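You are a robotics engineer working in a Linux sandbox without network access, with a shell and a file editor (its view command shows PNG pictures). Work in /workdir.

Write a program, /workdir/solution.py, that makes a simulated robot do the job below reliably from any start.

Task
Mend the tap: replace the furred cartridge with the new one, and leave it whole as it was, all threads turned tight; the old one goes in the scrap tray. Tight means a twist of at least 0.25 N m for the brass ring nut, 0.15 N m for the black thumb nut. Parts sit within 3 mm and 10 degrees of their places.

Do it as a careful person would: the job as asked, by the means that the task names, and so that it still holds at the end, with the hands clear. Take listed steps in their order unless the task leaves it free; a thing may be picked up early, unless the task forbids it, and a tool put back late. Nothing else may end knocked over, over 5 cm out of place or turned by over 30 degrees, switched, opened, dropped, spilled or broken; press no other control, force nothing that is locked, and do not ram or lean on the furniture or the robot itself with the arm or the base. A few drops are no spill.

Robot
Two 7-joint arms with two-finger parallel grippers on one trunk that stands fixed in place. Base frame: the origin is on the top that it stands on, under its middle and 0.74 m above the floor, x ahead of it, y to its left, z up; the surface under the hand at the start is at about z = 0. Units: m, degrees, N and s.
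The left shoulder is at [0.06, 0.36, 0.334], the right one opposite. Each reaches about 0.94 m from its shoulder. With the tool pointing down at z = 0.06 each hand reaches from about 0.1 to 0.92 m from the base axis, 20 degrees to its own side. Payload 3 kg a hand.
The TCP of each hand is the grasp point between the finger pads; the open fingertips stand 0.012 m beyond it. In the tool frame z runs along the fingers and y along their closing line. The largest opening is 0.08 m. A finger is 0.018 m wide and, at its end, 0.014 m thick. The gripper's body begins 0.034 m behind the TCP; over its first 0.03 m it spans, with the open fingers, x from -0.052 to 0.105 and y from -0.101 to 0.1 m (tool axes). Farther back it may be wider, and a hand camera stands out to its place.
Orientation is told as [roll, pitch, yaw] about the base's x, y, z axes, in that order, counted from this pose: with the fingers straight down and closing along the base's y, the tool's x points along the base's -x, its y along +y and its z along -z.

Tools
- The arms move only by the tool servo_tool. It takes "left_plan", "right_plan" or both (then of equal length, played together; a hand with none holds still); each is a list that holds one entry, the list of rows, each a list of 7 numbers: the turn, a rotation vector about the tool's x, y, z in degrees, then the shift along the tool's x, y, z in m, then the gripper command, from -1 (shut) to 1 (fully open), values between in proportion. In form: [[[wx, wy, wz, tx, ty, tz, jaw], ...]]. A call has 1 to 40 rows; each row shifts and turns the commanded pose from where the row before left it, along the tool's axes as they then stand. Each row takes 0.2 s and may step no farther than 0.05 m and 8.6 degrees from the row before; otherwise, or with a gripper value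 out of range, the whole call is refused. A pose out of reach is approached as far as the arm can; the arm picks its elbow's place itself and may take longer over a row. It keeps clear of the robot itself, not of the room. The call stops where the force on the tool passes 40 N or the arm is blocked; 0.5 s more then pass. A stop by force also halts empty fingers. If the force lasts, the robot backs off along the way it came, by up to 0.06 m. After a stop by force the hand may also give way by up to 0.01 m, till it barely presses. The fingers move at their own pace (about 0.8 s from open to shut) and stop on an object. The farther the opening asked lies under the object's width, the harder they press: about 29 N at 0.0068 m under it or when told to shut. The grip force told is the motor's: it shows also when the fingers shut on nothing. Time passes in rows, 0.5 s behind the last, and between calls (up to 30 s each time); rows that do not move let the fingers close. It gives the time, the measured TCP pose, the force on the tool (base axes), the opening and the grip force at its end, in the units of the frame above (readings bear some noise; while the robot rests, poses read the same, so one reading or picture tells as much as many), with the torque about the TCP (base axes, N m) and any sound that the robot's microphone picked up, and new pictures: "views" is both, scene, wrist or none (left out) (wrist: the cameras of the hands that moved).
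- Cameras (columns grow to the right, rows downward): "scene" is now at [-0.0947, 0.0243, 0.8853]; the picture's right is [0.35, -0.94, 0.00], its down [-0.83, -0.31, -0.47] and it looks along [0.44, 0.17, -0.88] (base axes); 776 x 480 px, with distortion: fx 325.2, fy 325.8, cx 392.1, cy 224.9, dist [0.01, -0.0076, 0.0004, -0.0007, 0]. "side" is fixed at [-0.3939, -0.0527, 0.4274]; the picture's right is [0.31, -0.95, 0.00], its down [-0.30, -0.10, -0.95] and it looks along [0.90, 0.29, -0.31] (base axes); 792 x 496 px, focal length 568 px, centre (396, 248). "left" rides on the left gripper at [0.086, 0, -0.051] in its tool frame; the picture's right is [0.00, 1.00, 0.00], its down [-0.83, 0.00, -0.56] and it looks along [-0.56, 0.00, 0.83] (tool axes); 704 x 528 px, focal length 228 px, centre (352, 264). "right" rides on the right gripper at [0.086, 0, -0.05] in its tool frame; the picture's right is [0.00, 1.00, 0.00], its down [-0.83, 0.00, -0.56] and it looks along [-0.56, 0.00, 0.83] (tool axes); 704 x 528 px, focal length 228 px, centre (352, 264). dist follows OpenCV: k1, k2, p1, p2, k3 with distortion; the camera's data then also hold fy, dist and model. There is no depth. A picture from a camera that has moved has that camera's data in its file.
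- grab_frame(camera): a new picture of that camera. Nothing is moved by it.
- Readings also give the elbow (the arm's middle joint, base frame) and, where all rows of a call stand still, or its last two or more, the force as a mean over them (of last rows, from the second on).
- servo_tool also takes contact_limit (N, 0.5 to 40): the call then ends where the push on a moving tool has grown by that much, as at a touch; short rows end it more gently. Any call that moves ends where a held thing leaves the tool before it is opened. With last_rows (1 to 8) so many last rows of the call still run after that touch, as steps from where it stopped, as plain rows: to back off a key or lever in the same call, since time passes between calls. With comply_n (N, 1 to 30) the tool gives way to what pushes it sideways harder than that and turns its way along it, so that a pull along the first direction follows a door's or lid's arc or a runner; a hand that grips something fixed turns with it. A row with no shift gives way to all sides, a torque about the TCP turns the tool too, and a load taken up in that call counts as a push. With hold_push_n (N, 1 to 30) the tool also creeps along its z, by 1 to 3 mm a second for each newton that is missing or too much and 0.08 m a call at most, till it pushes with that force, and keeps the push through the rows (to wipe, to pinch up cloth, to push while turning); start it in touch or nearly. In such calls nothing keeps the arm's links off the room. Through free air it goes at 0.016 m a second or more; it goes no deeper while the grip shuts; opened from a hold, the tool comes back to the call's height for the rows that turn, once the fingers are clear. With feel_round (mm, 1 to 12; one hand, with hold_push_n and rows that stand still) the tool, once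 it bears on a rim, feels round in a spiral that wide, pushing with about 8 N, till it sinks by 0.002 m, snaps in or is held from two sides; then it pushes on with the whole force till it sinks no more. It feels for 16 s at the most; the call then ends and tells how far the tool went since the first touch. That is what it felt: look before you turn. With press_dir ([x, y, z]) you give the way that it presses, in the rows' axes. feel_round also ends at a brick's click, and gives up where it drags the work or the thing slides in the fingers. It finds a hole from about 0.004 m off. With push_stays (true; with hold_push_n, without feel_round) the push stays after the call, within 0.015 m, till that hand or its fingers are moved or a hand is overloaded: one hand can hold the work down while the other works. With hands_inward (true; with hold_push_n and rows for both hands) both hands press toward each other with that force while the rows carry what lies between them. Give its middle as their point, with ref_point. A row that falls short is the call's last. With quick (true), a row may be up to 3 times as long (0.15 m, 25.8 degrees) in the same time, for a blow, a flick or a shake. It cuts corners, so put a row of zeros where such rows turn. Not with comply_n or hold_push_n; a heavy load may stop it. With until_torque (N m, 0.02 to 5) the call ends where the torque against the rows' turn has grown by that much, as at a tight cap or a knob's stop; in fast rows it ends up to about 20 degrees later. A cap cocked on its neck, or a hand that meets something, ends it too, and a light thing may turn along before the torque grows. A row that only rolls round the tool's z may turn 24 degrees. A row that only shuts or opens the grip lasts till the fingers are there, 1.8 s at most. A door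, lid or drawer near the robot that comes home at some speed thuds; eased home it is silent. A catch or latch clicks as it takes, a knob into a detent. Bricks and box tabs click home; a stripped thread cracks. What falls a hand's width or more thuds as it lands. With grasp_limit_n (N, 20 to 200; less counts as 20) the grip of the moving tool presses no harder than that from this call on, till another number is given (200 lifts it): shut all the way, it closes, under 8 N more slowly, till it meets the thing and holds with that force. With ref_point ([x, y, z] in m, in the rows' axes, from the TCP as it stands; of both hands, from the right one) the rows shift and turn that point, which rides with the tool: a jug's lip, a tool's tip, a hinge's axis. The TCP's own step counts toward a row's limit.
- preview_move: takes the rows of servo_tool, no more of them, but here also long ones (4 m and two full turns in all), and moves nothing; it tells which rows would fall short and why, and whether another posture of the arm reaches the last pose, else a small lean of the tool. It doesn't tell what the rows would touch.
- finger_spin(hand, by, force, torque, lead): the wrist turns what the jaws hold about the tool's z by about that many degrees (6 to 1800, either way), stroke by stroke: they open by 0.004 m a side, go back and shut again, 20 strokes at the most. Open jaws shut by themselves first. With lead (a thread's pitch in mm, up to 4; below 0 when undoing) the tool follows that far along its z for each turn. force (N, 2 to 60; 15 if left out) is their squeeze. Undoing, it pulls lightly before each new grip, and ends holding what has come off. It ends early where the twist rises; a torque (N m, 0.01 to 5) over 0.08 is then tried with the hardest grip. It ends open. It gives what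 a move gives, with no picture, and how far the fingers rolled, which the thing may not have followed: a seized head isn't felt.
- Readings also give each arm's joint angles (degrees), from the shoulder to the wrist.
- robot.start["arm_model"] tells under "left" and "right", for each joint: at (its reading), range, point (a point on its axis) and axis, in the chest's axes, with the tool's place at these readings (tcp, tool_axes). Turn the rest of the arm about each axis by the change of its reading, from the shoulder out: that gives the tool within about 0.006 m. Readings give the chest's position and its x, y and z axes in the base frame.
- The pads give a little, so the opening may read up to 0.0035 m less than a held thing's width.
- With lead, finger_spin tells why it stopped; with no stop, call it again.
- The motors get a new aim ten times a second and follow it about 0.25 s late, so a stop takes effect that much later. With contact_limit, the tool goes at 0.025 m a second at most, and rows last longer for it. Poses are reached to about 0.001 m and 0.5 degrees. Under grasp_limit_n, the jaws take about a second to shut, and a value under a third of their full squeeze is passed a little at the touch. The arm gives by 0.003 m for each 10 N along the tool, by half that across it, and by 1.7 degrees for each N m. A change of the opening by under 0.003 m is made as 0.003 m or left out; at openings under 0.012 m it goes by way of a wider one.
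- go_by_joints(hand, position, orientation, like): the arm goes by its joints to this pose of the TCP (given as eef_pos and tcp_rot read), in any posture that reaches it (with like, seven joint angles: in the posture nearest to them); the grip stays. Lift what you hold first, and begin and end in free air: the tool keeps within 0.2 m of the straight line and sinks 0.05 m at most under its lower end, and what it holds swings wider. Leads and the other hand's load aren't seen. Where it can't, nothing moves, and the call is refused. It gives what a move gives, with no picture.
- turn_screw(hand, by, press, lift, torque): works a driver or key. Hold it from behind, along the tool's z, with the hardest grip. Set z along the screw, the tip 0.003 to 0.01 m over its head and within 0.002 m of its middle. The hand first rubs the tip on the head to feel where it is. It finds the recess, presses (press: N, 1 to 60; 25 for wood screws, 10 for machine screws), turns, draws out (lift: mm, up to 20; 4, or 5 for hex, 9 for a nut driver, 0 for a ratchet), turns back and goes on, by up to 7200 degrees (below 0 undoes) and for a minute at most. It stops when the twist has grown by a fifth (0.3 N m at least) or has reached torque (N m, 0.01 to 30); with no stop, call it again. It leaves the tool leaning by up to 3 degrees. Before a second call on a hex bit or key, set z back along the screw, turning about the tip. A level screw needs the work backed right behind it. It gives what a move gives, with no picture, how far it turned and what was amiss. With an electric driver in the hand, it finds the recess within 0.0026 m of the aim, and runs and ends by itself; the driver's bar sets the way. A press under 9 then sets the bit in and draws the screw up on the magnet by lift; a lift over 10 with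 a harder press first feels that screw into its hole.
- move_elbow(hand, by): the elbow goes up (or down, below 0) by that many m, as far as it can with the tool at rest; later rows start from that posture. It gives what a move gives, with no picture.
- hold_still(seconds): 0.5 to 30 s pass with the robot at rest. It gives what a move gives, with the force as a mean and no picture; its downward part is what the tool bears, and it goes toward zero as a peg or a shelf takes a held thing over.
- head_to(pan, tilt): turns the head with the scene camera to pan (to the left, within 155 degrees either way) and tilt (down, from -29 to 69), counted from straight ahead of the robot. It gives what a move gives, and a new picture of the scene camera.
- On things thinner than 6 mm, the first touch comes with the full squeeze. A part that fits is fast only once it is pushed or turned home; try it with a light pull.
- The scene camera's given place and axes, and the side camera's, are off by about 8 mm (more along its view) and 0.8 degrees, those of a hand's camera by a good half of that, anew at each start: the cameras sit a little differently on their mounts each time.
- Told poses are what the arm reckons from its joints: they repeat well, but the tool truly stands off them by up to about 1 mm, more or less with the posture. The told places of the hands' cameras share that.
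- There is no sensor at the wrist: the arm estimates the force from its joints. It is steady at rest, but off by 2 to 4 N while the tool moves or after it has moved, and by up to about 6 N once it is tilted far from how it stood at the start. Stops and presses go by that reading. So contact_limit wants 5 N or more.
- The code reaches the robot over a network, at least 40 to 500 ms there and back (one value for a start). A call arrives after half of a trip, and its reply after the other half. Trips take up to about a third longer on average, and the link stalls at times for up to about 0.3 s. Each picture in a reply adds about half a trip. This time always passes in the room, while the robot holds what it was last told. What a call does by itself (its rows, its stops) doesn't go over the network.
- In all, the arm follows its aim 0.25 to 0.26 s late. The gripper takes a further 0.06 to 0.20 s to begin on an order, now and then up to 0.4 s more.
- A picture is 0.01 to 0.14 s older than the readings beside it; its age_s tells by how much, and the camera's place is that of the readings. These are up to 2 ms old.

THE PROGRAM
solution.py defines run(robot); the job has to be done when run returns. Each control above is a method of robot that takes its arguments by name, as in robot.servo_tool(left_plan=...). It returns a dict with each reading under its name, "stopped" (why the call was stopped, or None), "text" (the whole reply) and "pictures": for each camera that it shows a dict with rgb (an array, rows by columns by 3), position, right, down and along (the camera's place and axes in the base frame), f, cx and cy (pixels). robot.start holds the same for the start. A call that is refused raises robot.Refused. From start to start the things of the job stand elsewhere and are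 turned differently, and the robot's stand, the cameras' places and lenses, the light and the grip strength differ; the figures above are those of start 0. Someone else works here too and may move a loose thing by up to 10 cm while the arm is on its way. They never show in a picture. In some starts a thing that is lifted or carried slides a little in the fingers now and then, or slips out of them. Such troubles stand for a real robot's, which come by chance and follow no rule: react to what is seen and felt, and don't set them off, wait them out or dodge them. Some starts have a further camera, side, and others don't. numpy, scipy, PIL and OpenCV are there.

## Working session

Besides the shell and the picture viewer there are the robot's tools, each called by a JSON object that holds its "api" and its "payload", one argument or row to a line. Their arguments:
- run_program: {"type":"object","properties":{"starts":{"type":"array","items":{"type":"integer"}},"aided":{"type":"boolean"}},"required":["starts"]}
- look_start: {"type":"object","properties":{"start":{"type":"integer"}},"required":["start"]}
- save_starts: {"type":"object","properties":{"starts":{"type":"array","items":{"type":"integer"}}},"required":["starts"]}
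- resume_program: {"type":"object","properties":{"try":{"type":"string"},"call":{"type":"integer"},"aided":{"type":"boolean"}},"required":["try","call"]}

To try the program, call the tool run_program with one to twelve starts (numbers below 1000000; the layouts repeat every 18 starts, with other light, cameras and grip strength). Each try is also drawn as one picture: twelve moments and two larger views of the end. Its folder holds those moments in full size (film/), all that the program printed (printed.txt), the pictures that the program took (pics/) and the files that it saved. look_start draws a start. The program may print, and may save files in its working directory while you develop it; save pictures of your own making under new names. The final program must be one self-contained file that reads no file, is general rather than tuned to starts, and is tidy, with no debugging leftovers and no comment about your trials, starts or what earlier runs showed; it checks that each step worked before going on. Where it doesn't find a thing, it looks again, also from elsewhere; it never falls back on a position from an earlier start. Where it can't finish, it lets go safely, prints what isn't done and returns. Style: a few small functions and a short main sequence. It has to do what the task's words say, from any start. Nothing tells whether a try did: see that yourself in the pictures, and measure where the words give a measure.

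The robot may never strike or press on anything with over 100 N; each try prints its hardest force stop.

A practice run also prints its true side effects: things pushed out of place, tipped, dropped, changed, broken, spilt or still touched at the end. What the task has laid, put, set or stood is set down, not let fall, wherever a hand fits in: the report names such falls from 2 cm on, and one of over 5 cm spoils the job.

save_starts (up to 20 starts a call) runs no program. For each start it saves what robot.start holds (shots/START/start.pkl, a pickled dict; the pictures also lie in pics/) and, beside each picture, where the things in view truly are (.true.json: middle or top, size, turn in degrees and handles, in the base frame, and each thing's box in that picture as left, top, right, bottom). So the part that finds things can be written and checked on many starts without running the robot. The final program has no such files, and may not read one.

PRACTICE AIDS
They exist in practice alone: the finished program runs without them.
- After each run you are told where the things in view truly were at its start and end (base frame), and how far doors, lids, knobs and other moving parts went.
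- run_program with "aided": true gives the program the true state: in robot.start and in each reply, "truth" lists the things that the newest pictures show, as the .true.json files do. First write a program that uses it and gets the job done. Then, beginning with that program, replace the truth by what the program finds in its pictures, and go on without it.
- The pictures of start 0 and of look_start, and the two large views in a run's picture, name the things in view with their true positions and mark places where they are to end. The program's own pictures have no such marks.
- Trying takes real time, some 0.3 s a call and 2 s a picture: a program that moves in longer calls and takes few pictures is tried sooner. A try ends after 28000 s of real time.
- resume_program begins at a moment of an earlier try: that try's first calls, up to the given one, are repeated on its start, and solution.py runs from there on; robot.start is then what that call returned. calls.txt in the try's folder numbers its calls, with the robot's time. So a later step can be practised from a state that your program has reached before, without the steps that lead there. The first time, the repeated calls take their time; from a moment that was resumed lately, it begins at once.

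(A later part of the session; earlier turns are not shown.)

View /workdir/pics/scenes0.png

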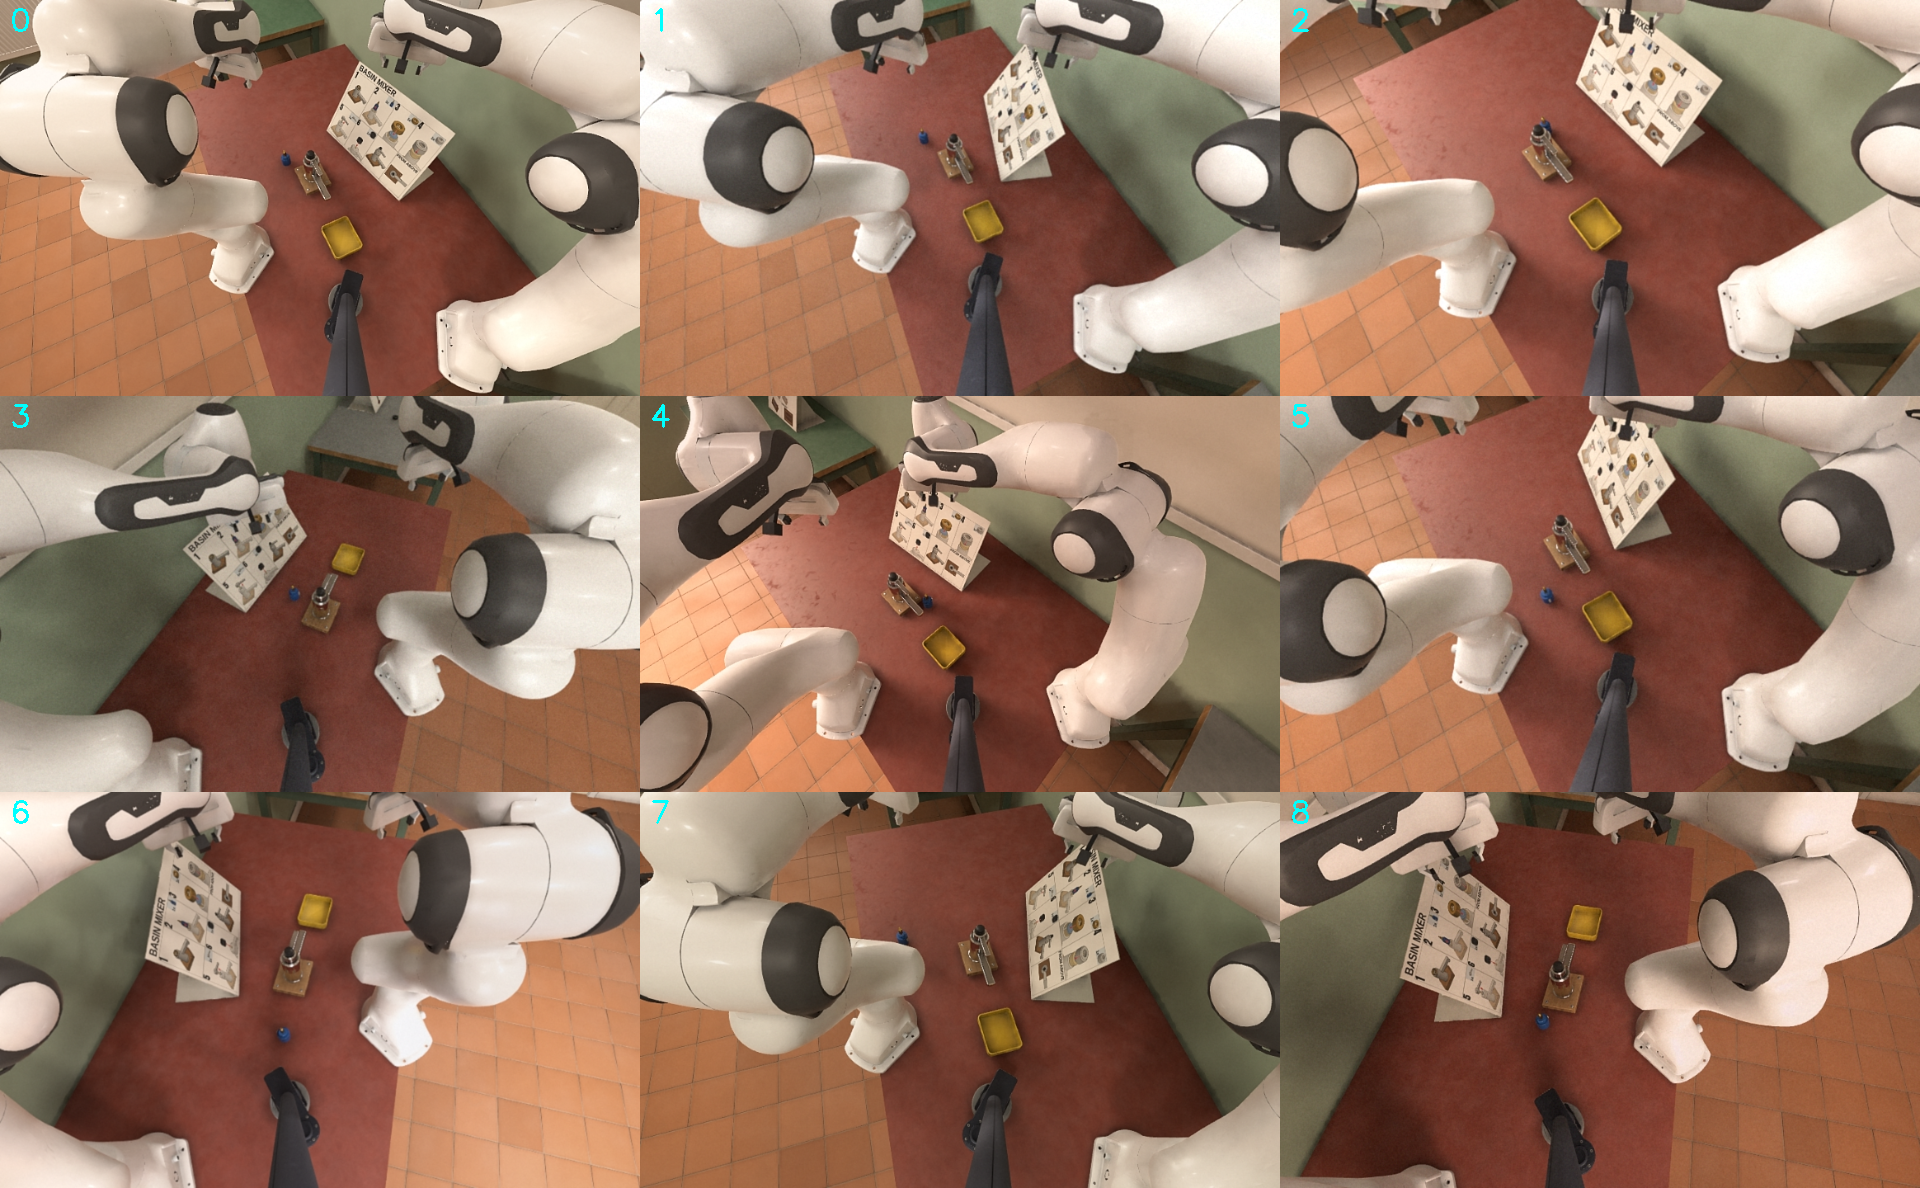

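View /workdir/pics/scenes1.png

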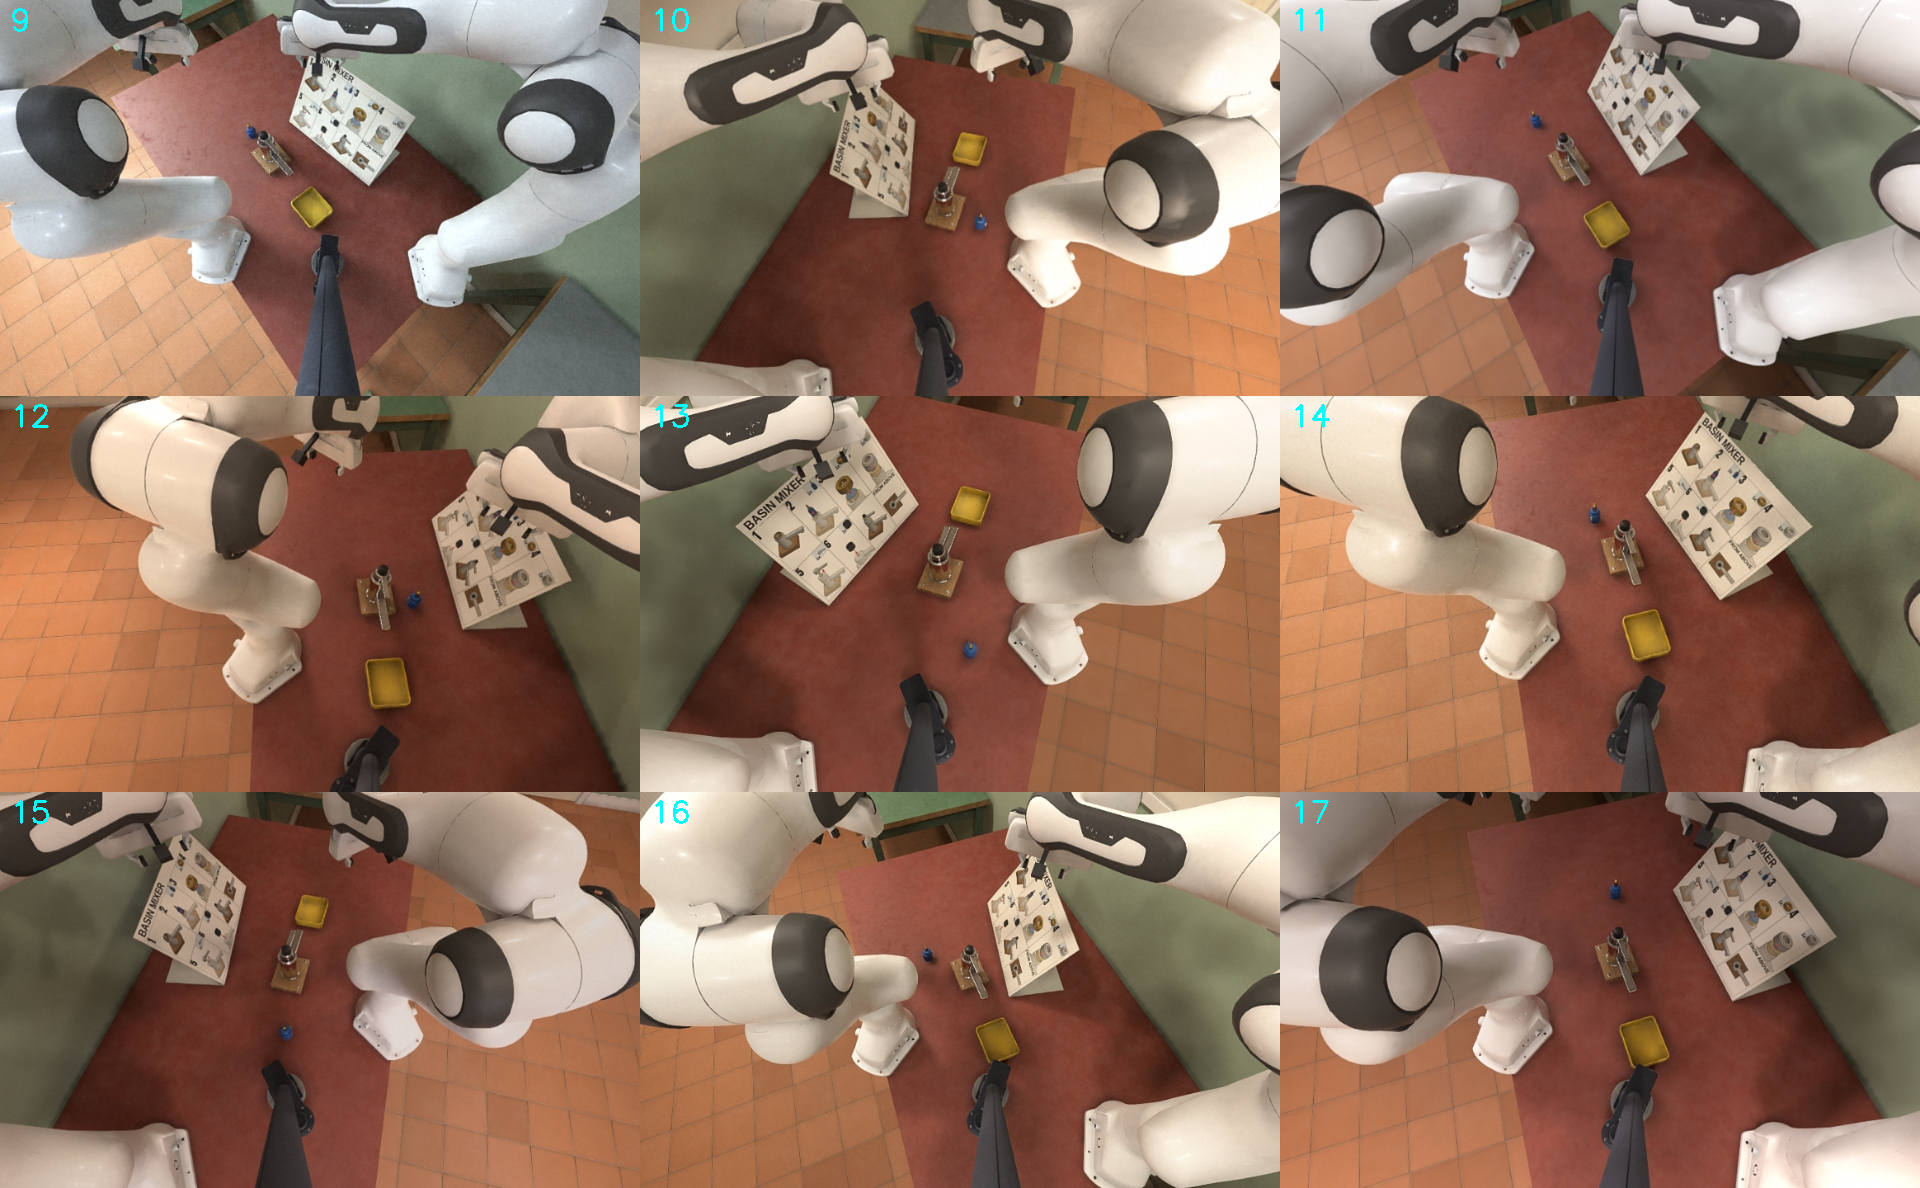

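```bash
cd /workdir; python3 -c "
import pickle,cv2
import numpy as np
ims=[]
for s in range(18):
    d=pickle.load(open(f'shots/{s}/start.pkl','rb'))['pictures']
    im=cv2.resize(d['side']['rgb'][:,:,::-1],(640,396))
    im=im.copy()
    cv2.putText(im,str(s),(10,30),0,1,(255,255,0),2)
    ims.append(im)
for k in range(2):
    cv2.imwrite(f'pics/sides{k}.png',np.vstack([np.hstack(ims[k*9+i*3:k*9+i*3+3]) for i in range(3)]))
"
```

```text
(no output)
```

View /workdir/pics/sides0.png

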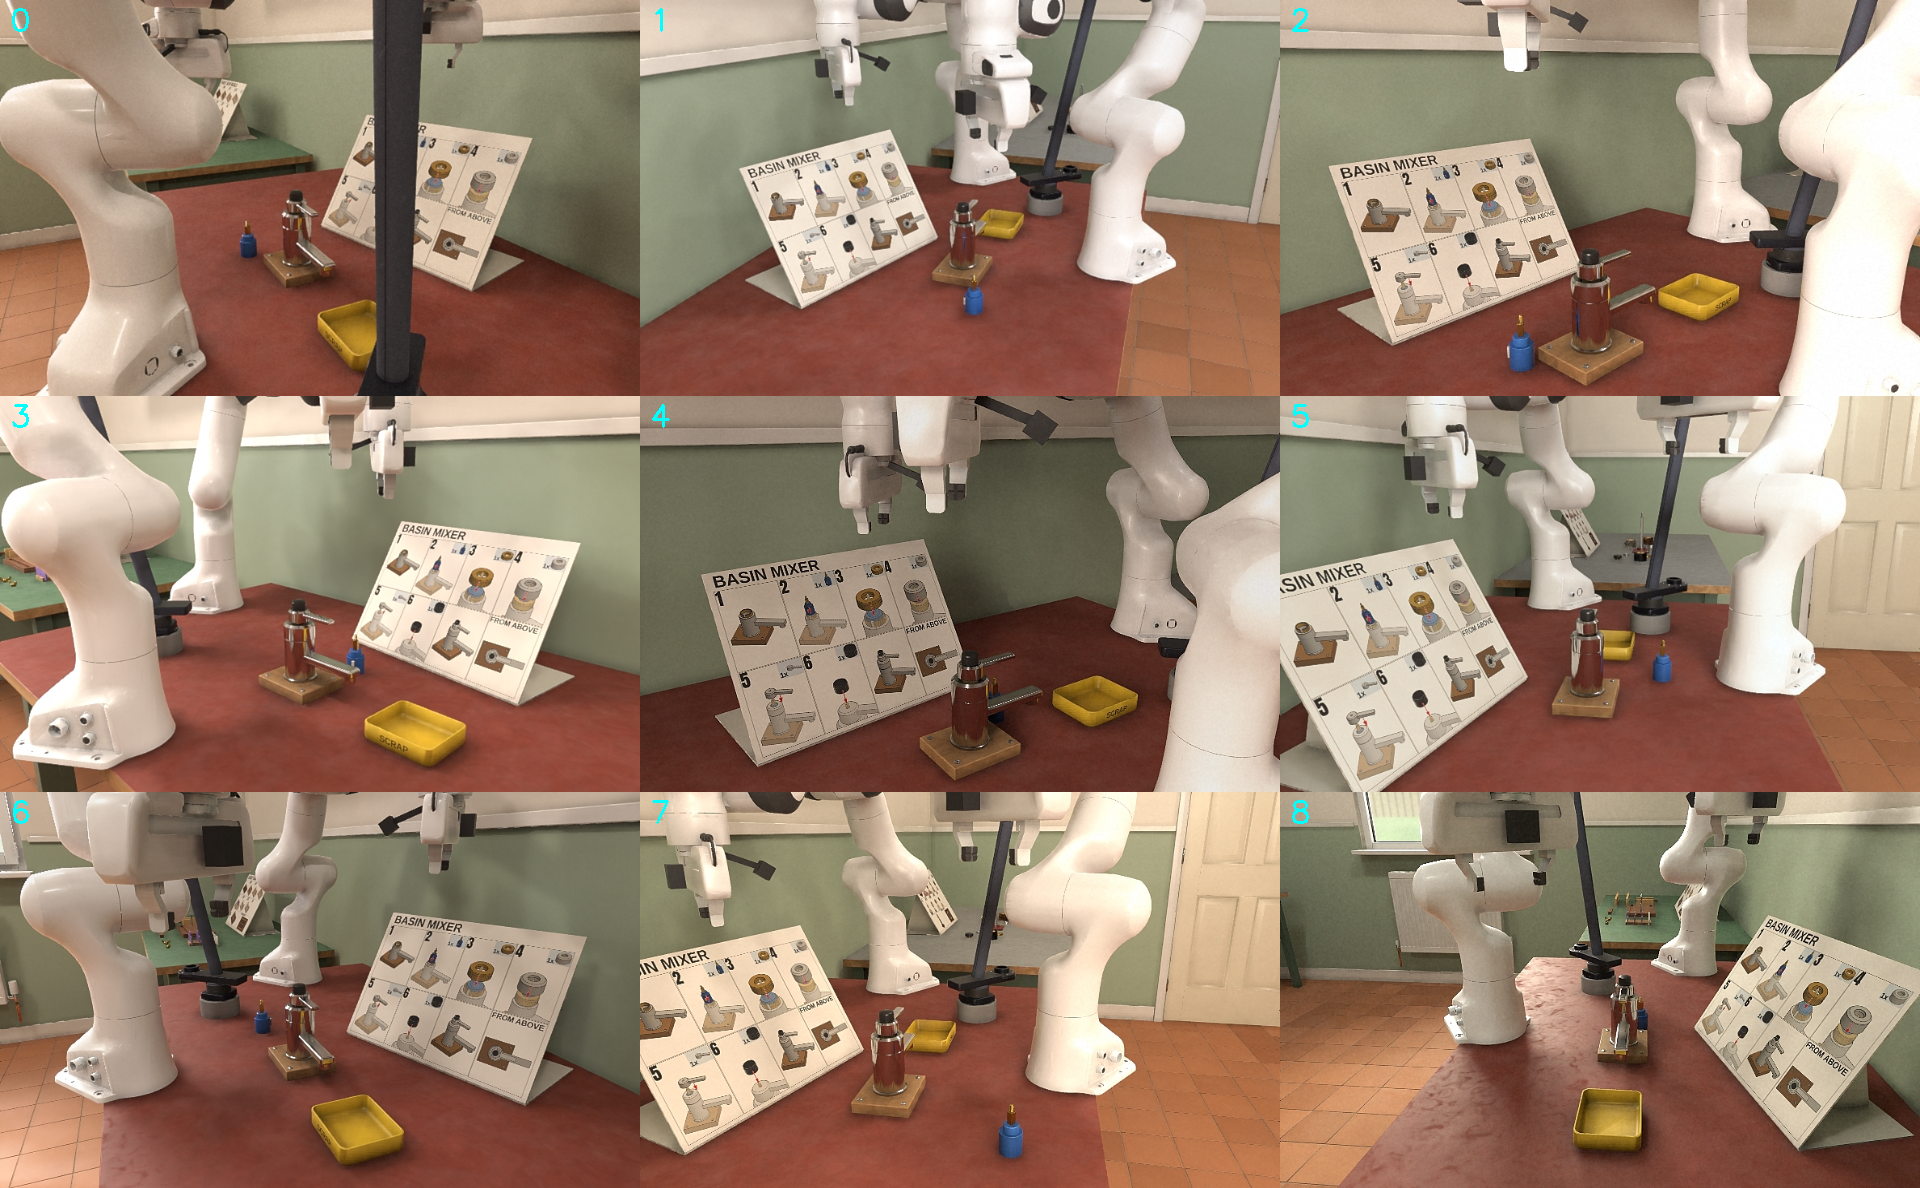

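```bash
cd /workdir; python3 -c "
import pickle,cv2
import numpy as np
d=pickle.load(open(f'shots/4/start.pkl','rb'))['pictures']['side']['rgb'][:,:,::-1]
cv2.imwrite('pics/a.png',cv2.resize(d[170:490,70:520],None,fx=4,fy=4,interpolation=cv2.INTER_CUBIC))
d=pickle.load(open(f'shots/2/start.pkl','rb'))['pictures']['side']['rgb'][:,:,::-1]
cv2.imwrite('pics/b.png',cv2.resize(d[170:490,40:490],None,fx=4,fy=4,interpolation=cv2.INTER_CUBIC))
"
```

```text
(no output)
```

View /workdir/pics/b.png

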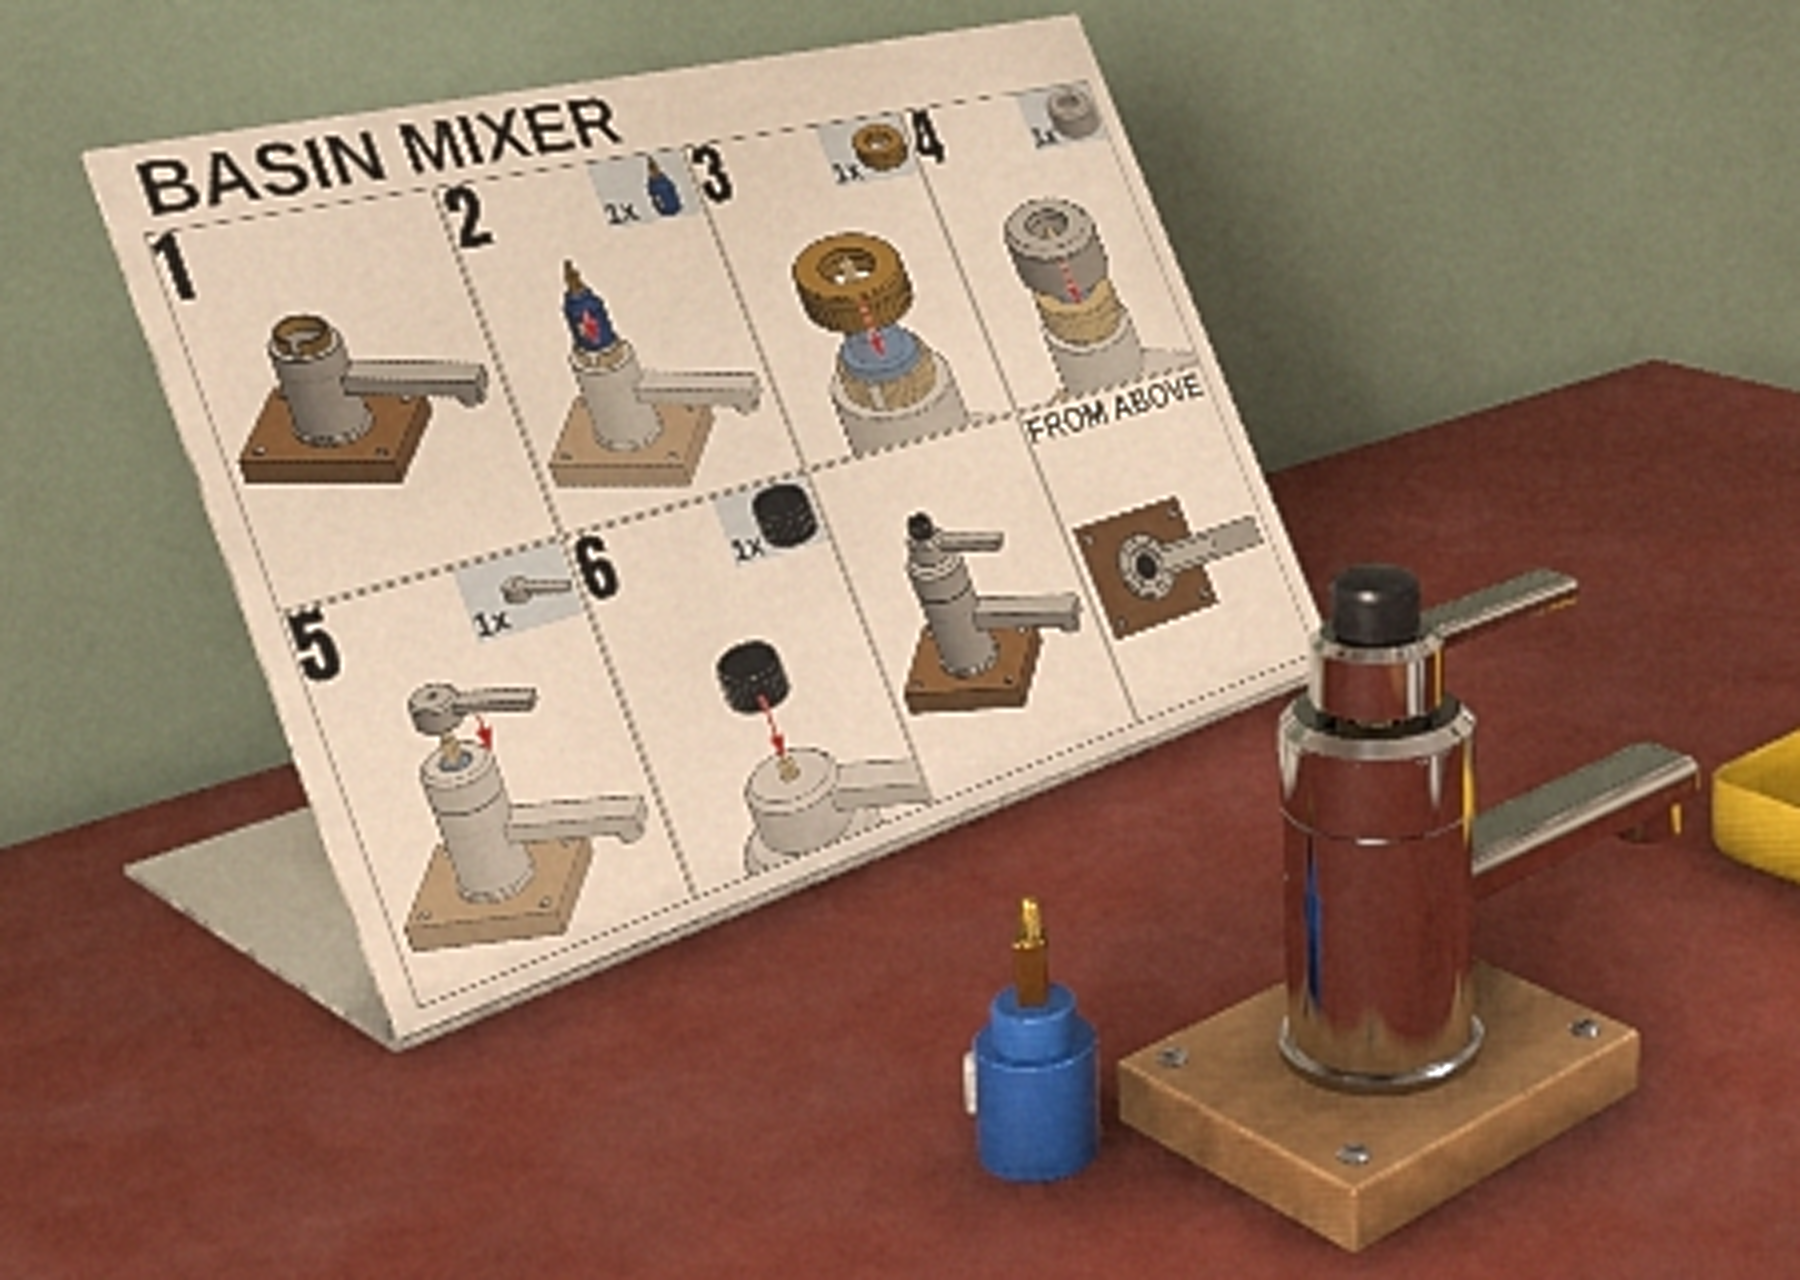

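```bash
mkdir -p /workdir/dev; cd /workdir; cat > dev/lib.py <<'EOF'
import numpy as np, cv2, time, pickle
from scipy.spatial.transform import Rotation as Rot
R0 = np.diag([-1.0, 1.0, -1.0])
def rot(rpy):
    return Rot.from_euler('xyz', rpy, degrees=True).as_matrix() @ R0
def down(yaw, pitch=0, roll=0):
    return rot([roll, pitch, yaw])
class Arm:
    def __init__(s, robot, hand):
        s.robot, s.hand = robot, hand
        s.r = robot.start
        s.jaw = 1.0 if s.gap > 0.078 else (-1.0 if s.r[hand+'_finger_force']>5 else s.gap/0.04-1)
    @property
    def p(s): return np.array(s.r[s.hand+'_eef_pos'])
    @property
    def R(s): return rot(s.r[s.hand+'_tcp_rot'])
    @property
    def yaw(s): return s.r[s.hand+'_tcp_rot'][2]
    @property
    def gap(s): return s.r[s.hand+'_finger_gap']
    @property
    def F(s): return np.array(s.r[s.hand+'_contact_force'])
    def show(s, tag=''):
        r,h=s.r,s.hand
        print(tag, 't',r['t'],'p',r[h+'_eef_pos'],'rot',r[h+'_tcp_rot'],'F',r[h+'_contact_force'],'T',r[h+'_ft_torque'],'gap',r[h+'_finger_gap'],'gf',r[h+'_finger_force'],'q',r[h+'_joint angles'],'STOP' if r['stopped'] else '', r['stopped'] or '')
        extra=[l for l in r['text'].split('\n') if not l.startswith(('left_','right_','t:','chest','head'))]
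        if extra: print('    ',extra)
    def rows(s, rows, **kw):
        kw.setdefault('views','none')
        s.r = s.robot.servo_tool(**{s.hand+'_plan':[[[float(v) for v in r] for r in rows]]}, **kw)
        return s.r
    def plan(s, p, R, step=0.04, turn=8.0):
        p0,Ra=s.p,s.R
        w=Rot.from_matrix(Ra.T@R).as_rotvec()
        n=max(1,int(np.ceil(max(np.linalg.norm(p-p0)/step, np.degrees(np.linalg.norm(w))/turn))))
        rows=[]
        for i in range(n):
            Ri=Ra@Rot.from_rotvec(w*i/n).as_matrix()
            rows.append([*np.degrees(w/n),*(Ri.T@(p-p0)/n),s.jaw])
        return rows
    def go(s,p,R=None,step=0.04,turn=8.0,**kw):
        rows=s.plan(np.array(p,float),s.R if R is None else R,step,turn)
        for i in range(0,len(rows),40):
            s.rows(rows[i:i+40],**kw)
            if s.r['stopped']: break
        return s.r
    def grip(s,gap,**kw):
        s.jaw=float(np.clip(gap/0.04-1,-1,1))
        return s.rows([[0,0,0,0,0,0,s.jaw]],**kw)
    def pic(s,cam=None):
        cam=cam or s.hand
        r=s.robot.grab_frame(camera=cam)
        return r
    def call(s,name,**kw):
        s.r=getattr(s.robot,name)(hand=s.hand,**kw)
        return s.r
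EOF
cat > dev/e1.py <<'EOF'
import os
def run(robot):
    print(os.getcwd(), os.listdir('.'), [m for m in dir(robot) if not m.startswith('_')])
    print(robot.start.get('truth'))
    a=Arm(robot,'left')
    tap=np.array([0.375,0.247])
    a.show('start')
    a.go([*tap,0.26]); a.show()
    r=a.pic(); print({k:v for k,v in r.items() if k!='pictures'})
    a.go([*tap,0.19]); a.show()
    a.pic()
    a.go([*tap,0.19],down(45)); a.show()
    a.pic()
    a.go([*tap,0.19],down(-45)); a.show()
    a.pic()
    a.go([0.409,0.372,0.2],down(-45)); a.show()
    a.go([0.409,0.372,0.1],down(-45)); a.show()
    a.pic()
    a.grip(0); a.show()
    a.pic()
    a.grip(0.08); a.show()
    a.go([0.409,0.372,0.2],down(-45)); a.show()
    print(robot.preview_move(left_plan=[a.plan(np.array([0.202,0.253,0.05]),down(0),step=1,turn=100)])['text'])
    print(robot.preview_move(left_plan=[a.plan(np.array([0.24,0.2,0.05]),down(0),step=1,turn=100)])['text'])
    print(robot.preview_move(left_plan=[a.plan(np.array([0.184,0.071,0.05]),down(0),step=1,turn=100)]))
EOF
cat dev/lib.py dev/e1.py > solution.py
```

```text
(no output)
```

{"api": "run_program", "payload": {
  "starts": [0],
  "aided": true
}}

```text
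start 0: the program ran to its end; ended at 17 s after 18 calls; force stops 0; side effects: none; picture: runs/002_start0/film.png
truly, at the start (base frame, m): cartridge middle [0.409, 0.372, 0.04], turned 160.0 degrees; mixer lever middle [0.353, 0.226, 0.139], turned -135.0 degrees; chrome cover middle [0.375, 0.247, 0.112], turned -135.0 degrees; black thumb nut middle [0.375, 0.247, 0.158], turned -135.0 degrees; mixer scrap top [0.184, 0.071, 0.004], turned -135.0 degrees; leaflet middle [0.581, 0.045, 0.133], turned -122.0 degrees
truly, at the end (base frame, m): cartridge middle [0.409, 0.372, 0.04], turned 160.0 degrees; mixer lever middle [0.353, 0.226, 0.139], turned -135.0 degrees; chrome cover middle [0.375, 0.247, 0.112], turned -135.0 degrees; black thumb nut middle [0.375, 0.247, 0.158], turned -135.0 degrees; mixer scrap top [0.184, 0.071, 0.004], turned -135.0 degrees; leaflet middle [0.581, 0.045, 0.133], turned -122.0 degrees; scrap tray middle [0.184, 0.071, 0.015], turned -135.0 degrees
.0]"]
 t 10.4 p [0.4086, 0.3724, 0.2004] rot [0.0, 0.3, -45.0] F [1.0, -0.1, 1.9] T [-0.06, 0.11, -0.01] gap 0.08 gf 0.0 q [-6.8, -21.9, 5.5, 163.6, 3.0, 38.5, -49.0]  
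     ["left joints allow a turn about the tool's z of: [210.0, -210.0]"]
 t 11.6 p [0.4091, 0.3712, 0.0999] rot [-0.1, -0.1, -44.9] F [-0.7, -0.2, 2.2] T [0.05, -0.06, 0.23] gap 0.08 gf 0.0 q [-7.4, -1.5, 5.7, 165.2, 1.1, 16.3, -47.7]  
     ["left joints allow a turn about the tool's z of: [160.0, -160.0]"]
 t 13.3 p [0.4093, 0.3715, 0.0998] rot [0.0, -0.2, -44.9] F [-0.3, -0.2, 2.5] T [0.03, 0.01, 0.24] gap 0.0 gf 20.5 q [-7.4, -1.5, 5.7, 165.2, 1.1, 16.2, -47.7]  
     ["left joints allow a turn about the tool's z of: [160.0, -160.0]"]
 t 14.8 p [0.4093, 0.3715, 0.0997] rot [0.0, -0.2, -44.9] F [-0.3, 0.0, 2.5] T [0.02, -0.01, 0.25] gap 0.08 gf 0.1 q [-7.4, -1.5, 5.7, 165.2, 1.1, 16.2, -47.7]  
     ["left joints allow a turn about the tool's z of: [160.0, -160.0]"]
 t 16.2 p [0.4086, 0.3717, 0.2002] rot [0.0, -0.2, -44.9] F [0.0, 0.1, 0.3] T [0.17, 0.07, 0.01] gap 0.08 gf 0.0 q [-6.2, -22.0, 4.8, 163.8, 3.2, 38.1, -49.2]  
     ["left joints allow a turn about the tool's z of: [210.0, -210.0]"]
left hand would fall short: row 1 (row 1: the arm would meet the robot's body; short by 0.163 m and 26.0 degrees; no clear posture reaches the last pose from here; it does with the tool turned by [0.0, 15.0, 0.0] degrees about the base axes)
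every row is in reach
{'stopped': None, 'text': 'every row is in reach', 'every row is in reach': '', 'truth': [{'name': 'cartridge', 'centre': [0.409, 0.372, 0.04], 'size': [0.035, 0.038, 0.079], 'yaw': 160.0, 'tilt': 0, 'foot_top_z': [0.0, 0.079]}, {'name': 'mixer lever', 'centre': [0.353, 0.226, 0.139], 'size': [0.099, 0.038, 0.021], 'yaw': -135.0, 'tilt': 0, 'foot_top_z': [0.129, 0.15]}, {'name': 'chrome cover', 'centre': [0.375, 0.247, 0.112], 'size': [0.055, 0.055, 0.028], 'yaw': -135.0, 'tilt': 0, 'foot_top_z': [0.098, 0.126]}, {'name': 'black thumb nut', 'centre': [0.375, 0.247, 0.158], 'size': [0.025, 0.025, 0.017], 'yaw': -135.0, 'tilt': 0, 'foot_top_z': [0.15, 0.167]}, {'name': 'mixer scrap', 'top': [0.184, 0.071, 0.004], 'size': [0.114, 0.094], 'yaw': -135.0}, {'name': 'leaflet', 'centre': [0.581, 0.045, 0.133], 'size': [0.42, 0.193, 0.265], 'yaw': -122.0, 'tilt': 0, 'foot_top_z': [0.0, 0.265]}, {'name': 'scrap tray', 'centre': [0.184, 0.071, 0.015], 'size': [0.12, 0.1, 0.03], 'yaw': -135.0, 'tilt': 0, 'foot_top_z': [0.0, 0.03]}], 'pictures': {}}
```

```bash
cd /workdir; ls -R runs/002_start0 | head -60; cat runs/002_start0/printed.txt | cut -c1-1500; cat runs/002_start0/calls.txt | cut -c1-200
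```

```text
runs/002_start0:
calls.txt
film
film.png
pics
printed.txt
solution.py

runs/002_start0/film:
00_0s.png
01_0s.png
02_5s.png
03_5s.png
04_5s.png
05_12s.png
06_12s.png
07_17s.png
08_17s.png
09_17s.png
10_17s.png
11_17s.png

runs/002_start0/pics:
000_left.json
000_left.png
000_right.json
000_right.png
000_scene.json
000_scene.png
000_side.json
000_side.png
002_left.json
002_left.png
004_left.json
004_left.png
007_left.json
007_left.png
009_left.json
009_left.png
013_left.json
013_left.png
015_left.json
015_left.png
/workdir/runs/002_start0 ['.link', 'solution.py', 'printed.txt', 'pics'] ['Refused', 'start']
[{'name': 'cartridge', 'centre': [0.409, 0.372, 0.04], 'size': [0.035, 0.038, 0.079], 'yaw': 160.0, 'tilt': 0, 'foot_top_z': [0.0, 0.079]}, {'name': 'mixer lever', 'centre': [0.353, 0.226, 0.139], 'size': [0.099, 0.038, 0.021], 'yaw': -135.0, 'tilt': 0, 'foot_top_z': [0.129, 0.15]}, {'name': 'chrome cover', 'centre': [0.375, 0.247, 0.112], 'size': [0.055, 0.055, 0.028], 'yaw': -135.0, 'tilt': 0, 'foot_top_z': [0.098, 0.126]}, {'name': 'black thumb nut', 'centre': [0.375, 0.247, 0.158], 'size': [0.025, 0.025, 0.017], 'yaw': -135.0, 'tilt': 0, 'foot_top_z': [0.15, 0.167]}, {'name': 'mixer scrap', 'top': [0.184, 0.071, 0.004], 'size': [0.114, 0.094], 'yaw': -135.0}, {'name': 'leaflet', 'centre': [0.581, 0.045, 0.133], 'size': [0.42, 0.193, 0.265], 'yaw': -122.0, 'tilt': 0, 'foot_top_z': [0.0, 0.265]}]
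start t 0.0 p [0.4374, 0.5098, 0.3342] rot [0.0, -0.1, 0.0] F [0.0, 0.0, 0.1] T [0.0, 0.01, 0.0] gap 0.08 gf 0.0 q [-21.1, -24.8, -0.6, 143.9, -0.2, 60.9, -21.4]  
 t 2.4 p [0.3748, 0.2472, 0.2601] rot [0.0, -0.1, 0.1] F [-0.5, 0.3, -1.0] T [0.0, 0.08, 0.12] gap 0.08 gf 0.1 q [-1.1, -35.5, 22.1, 161.7, 15.9, 52.8, 7.5]  
     ["left joints allow a turn about the tool's z of: [280.0, -140.0]"]
{'stopped': None, 'text': 'taken', 'taken': '', 'truth': [{'name': 'cartridge', 'centre': [0.409, 0.372, 0.04], 'size': [0.035, 0.038, 0.079], 'yaw': 160.0, 'tilt': 0, 'foot_top_z': [0.0, 0.079]}, {'name': 'mixer lever', 'centre': [0.353, 0.226, 0.139], 'size': [0.099, 0.038, 0.021], 'yaw': -135.0, 'tilt': 0, 'foot_top_z': [0.129, 0.15]}, {'name': 'chrome cover', 'centre': [0.375, 0.247, 0.112], 'size': [0.055, 0.055, 0.028], 'yaw': -135.0, 'tilt': 0, 'foot_top_z': [0.098, 0.126]}, {'name': 'black thumb nut', 'centre': [0.375, 0.247, 0.158], 'size': [0.025, 0.025, 0.017], 'yaw': -135.0, 'tilt': 0, 'foot_top_z': [0.15, 0.167]}, {'name': 'mixer scrap', 'top': [0.184, 0.071, 0.004], 'size': [0.114, 0.094], 'yaw': -135.0}, {'name': 'leaflet', 'centre': [0.581, 0.045, 0.133], 'size': [0.42, 0.193, 0.265], 'yaw': -122.0, 'tilt': 0, 'foot_top_z': [0.0, 0.265]}, {'name': 'scrap tray', 'centre': [0.184, 0.071, 0.015], 'size': [0.12, 0.1, 0.03], 'yaw': -135.0, 'tilt': 0, 'foot_top_z': [0.0, 0.03]}]}
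 t 3.5 p [0.3753, 0.2459, 0.1899] rot [0.0, 0.0, 0.0] F [-0.4, 0.0, 0.6] T [0.06, -0.02, 0.06] gap 0.08 gf 0.0 q [-1.5, -24.6, 24.9, 166.1, 16.7, 37.6, 8.1]  
     ["left joints allow a turn about the tool's z of: [270.0, -140.0]"]
 t 5.5 p [0.3754, 0.2474, 0.1901] rot [-0.1, 0.0, 45.4] F [-0.3, 0.4, 1.4] T [0.04, 0.07, 0.03] gap 0.08 gf 0.1 q [-10.1, -26.8, 34.8, 165.8, 24.0, 39.2, 48.0]  
     ["left joints allow a turn about the tool's z of: [320.0, -100.0]"]
 t 8.6 p [0.3751, 0.2477, 0.1899] rot [-0.1, 0.0, -45.5] F [-1.1, -1.1, 1.9] T [0.17, 0.1, 0.0] gap 0.08 gf 0.2 q [6.3, -23.7, 15.6, 166.5, 10.5, 36.9, -33.3]  
     ["left joints allow a turn about the tool's z of: [230.0, -190.0]"]
 t 10.4 p [0.4086, 0.3724, 0.2004] rot [0.0, 0.3, -45.0] F [1.0, -0.1, 1.9] T [-0.06, 0.11, -0.01] gap 0.08 gf 0.0 q [-6.8, -21.9, 5.5, 163.6, 3.0, 38.5, -49.0]  
     ["left joints allow a turn about the tool's z of: [210.0, -210.0]"]
 t 11.6 p [0.4091, 0.3712, 0.0999] rot [-0.1, -0.1, -44.9] F [-0.7, -0.2, 2.2] T [0.05, -0.06, 0.23] gap 0.08 gf 0.0 q [-7.4, -1.5, 5.7, 165.2, 1.1, 16.3, -47.7]  
     ["left joints allow a turn about the tool's z of: [160.0, -160.0]"]
 t 13.3 p [0.4093, 0.3715, 0.0998] rot [0.0, -0.2, -44.9] F [-0.3, -0.2, 2.5] T [0.03, 0.01, 0.24] gap 0.0 gf 20.5 q [-7.4, -1.5, 5.7, 165.2, 1.1, 16.2, -47.7]  
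     ["left joints allow a turn about the tool's z of: [160.0, -160.0]"]
 t 14.8 p [0.4093, 0.3715, 0.0997] rot [0.0, -0.2, -44.9] F [-0.3, 0.0, 2.5] T [0.02, -0.01, 0.25] gap 0.08 gf 0.1 q [-7.4, -1.5, 5.7, 165.2, 1.1, 16.2, -47.7]  
     ["left joints allow a turn about the tool's z of: [160.0, -160.0]"]
 t 16.2 p [0.4086, 0.3717, 0.2002] rot [0.0, -0.2, -44.9] F [0.0, 0.1, 0.3] T [0.17, 0.07, 0.01] gap 0.08 gf 0.0 q [-6.2, -22.0, 4.8, 163.8, 3.2, 38.1, -49.2]  
     ["left joints allow a turn about the tool's z of: [210.0, -210.0]"]
left hand would fall short: row 1 (row 1: the arm would meet the robot's body; short by 0.163 m and 26.0 degrees; no clear posture reaches the last pose from here; it does with the tool turned by [0.0, 15.0, 0.0] degrees about the base axes)
every row is in reach
{'stopped': None, 'text': 'every row is in reach', 'every row is in reach': '', 'truth': [{'name': 'cartridge', 'centre': [0.409, 0.372, 0.04], 'size': [0.035, 0.038, 0.079], 'yaw': 160.0, 'tilt': 0, 'foot_top_z': [0.0, 0.079]}, {'name': 'mixer lever', 'centre': [0.353, 0.226, 0.139], 'size': [0.099, 0.038, 0.021], 'yaw': -135.0, 'tilt': 0, 'foot_top_z': [0.129, 0.15]}, {'name': 'chrome cover', 'centre': [0.375, 0.247, 0.112], 'size': [0.055, 0.055, 0.028], 'yaw': -135.0, 'tilt': 0, 'foot_top_z': [0.098, 0.126]}, {'name': 'black thumb nut', 'centre': [0.375, 0.247, 0.158], 'size': [0.025, 0.025, 0.017], 'yaw': -135.0, 'tilt': 0, 'foot_top_z': [0.15, 0.167]}, {'name': 'mixer scrap', 'top': [0.184, 0.071, 0.004], 'size': [0.114, 0.094], 'yaw': -135.0}, {'name': 'leaflet', 'centre': [0.581, 0.045, 0.133], 'size': [0.42, 0.193, 0.265], 'yaw': -122.0, 'tilt': 0, 'foot_top_z': [0.0, 0.265]}, {'name': 'scrap tray', 'centre': [0.184, 0.071, 0.015], 'size': [0.12, 0.1, 0.03], 'yaw': -135.0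, 'tilt': 0, 'foot_top_z': [0.0, 0.03]}], 'pictures': {}}
1 2.4 s servo_tool
2 2.5 s grab_frame
3 3.5 s servo_tool
4 3.6 s grab_frame
5 5.5 s servo_tool
6 5.6 s grab_frame
7 8.6 s servo_tool
8 8.7 s grab_frame
9 10.4 s servo_tool
10 11.6 s servo_tool
11 11.8 s grab_frame
12 13.3 s servo_tool
13 13.4 s grab_frame
14 14.8 s servo_tool
15 16.2 s servo_tool
16 16.4 s preview_move
17 16.5 s preview_move
18 16.6 s preview_move
```

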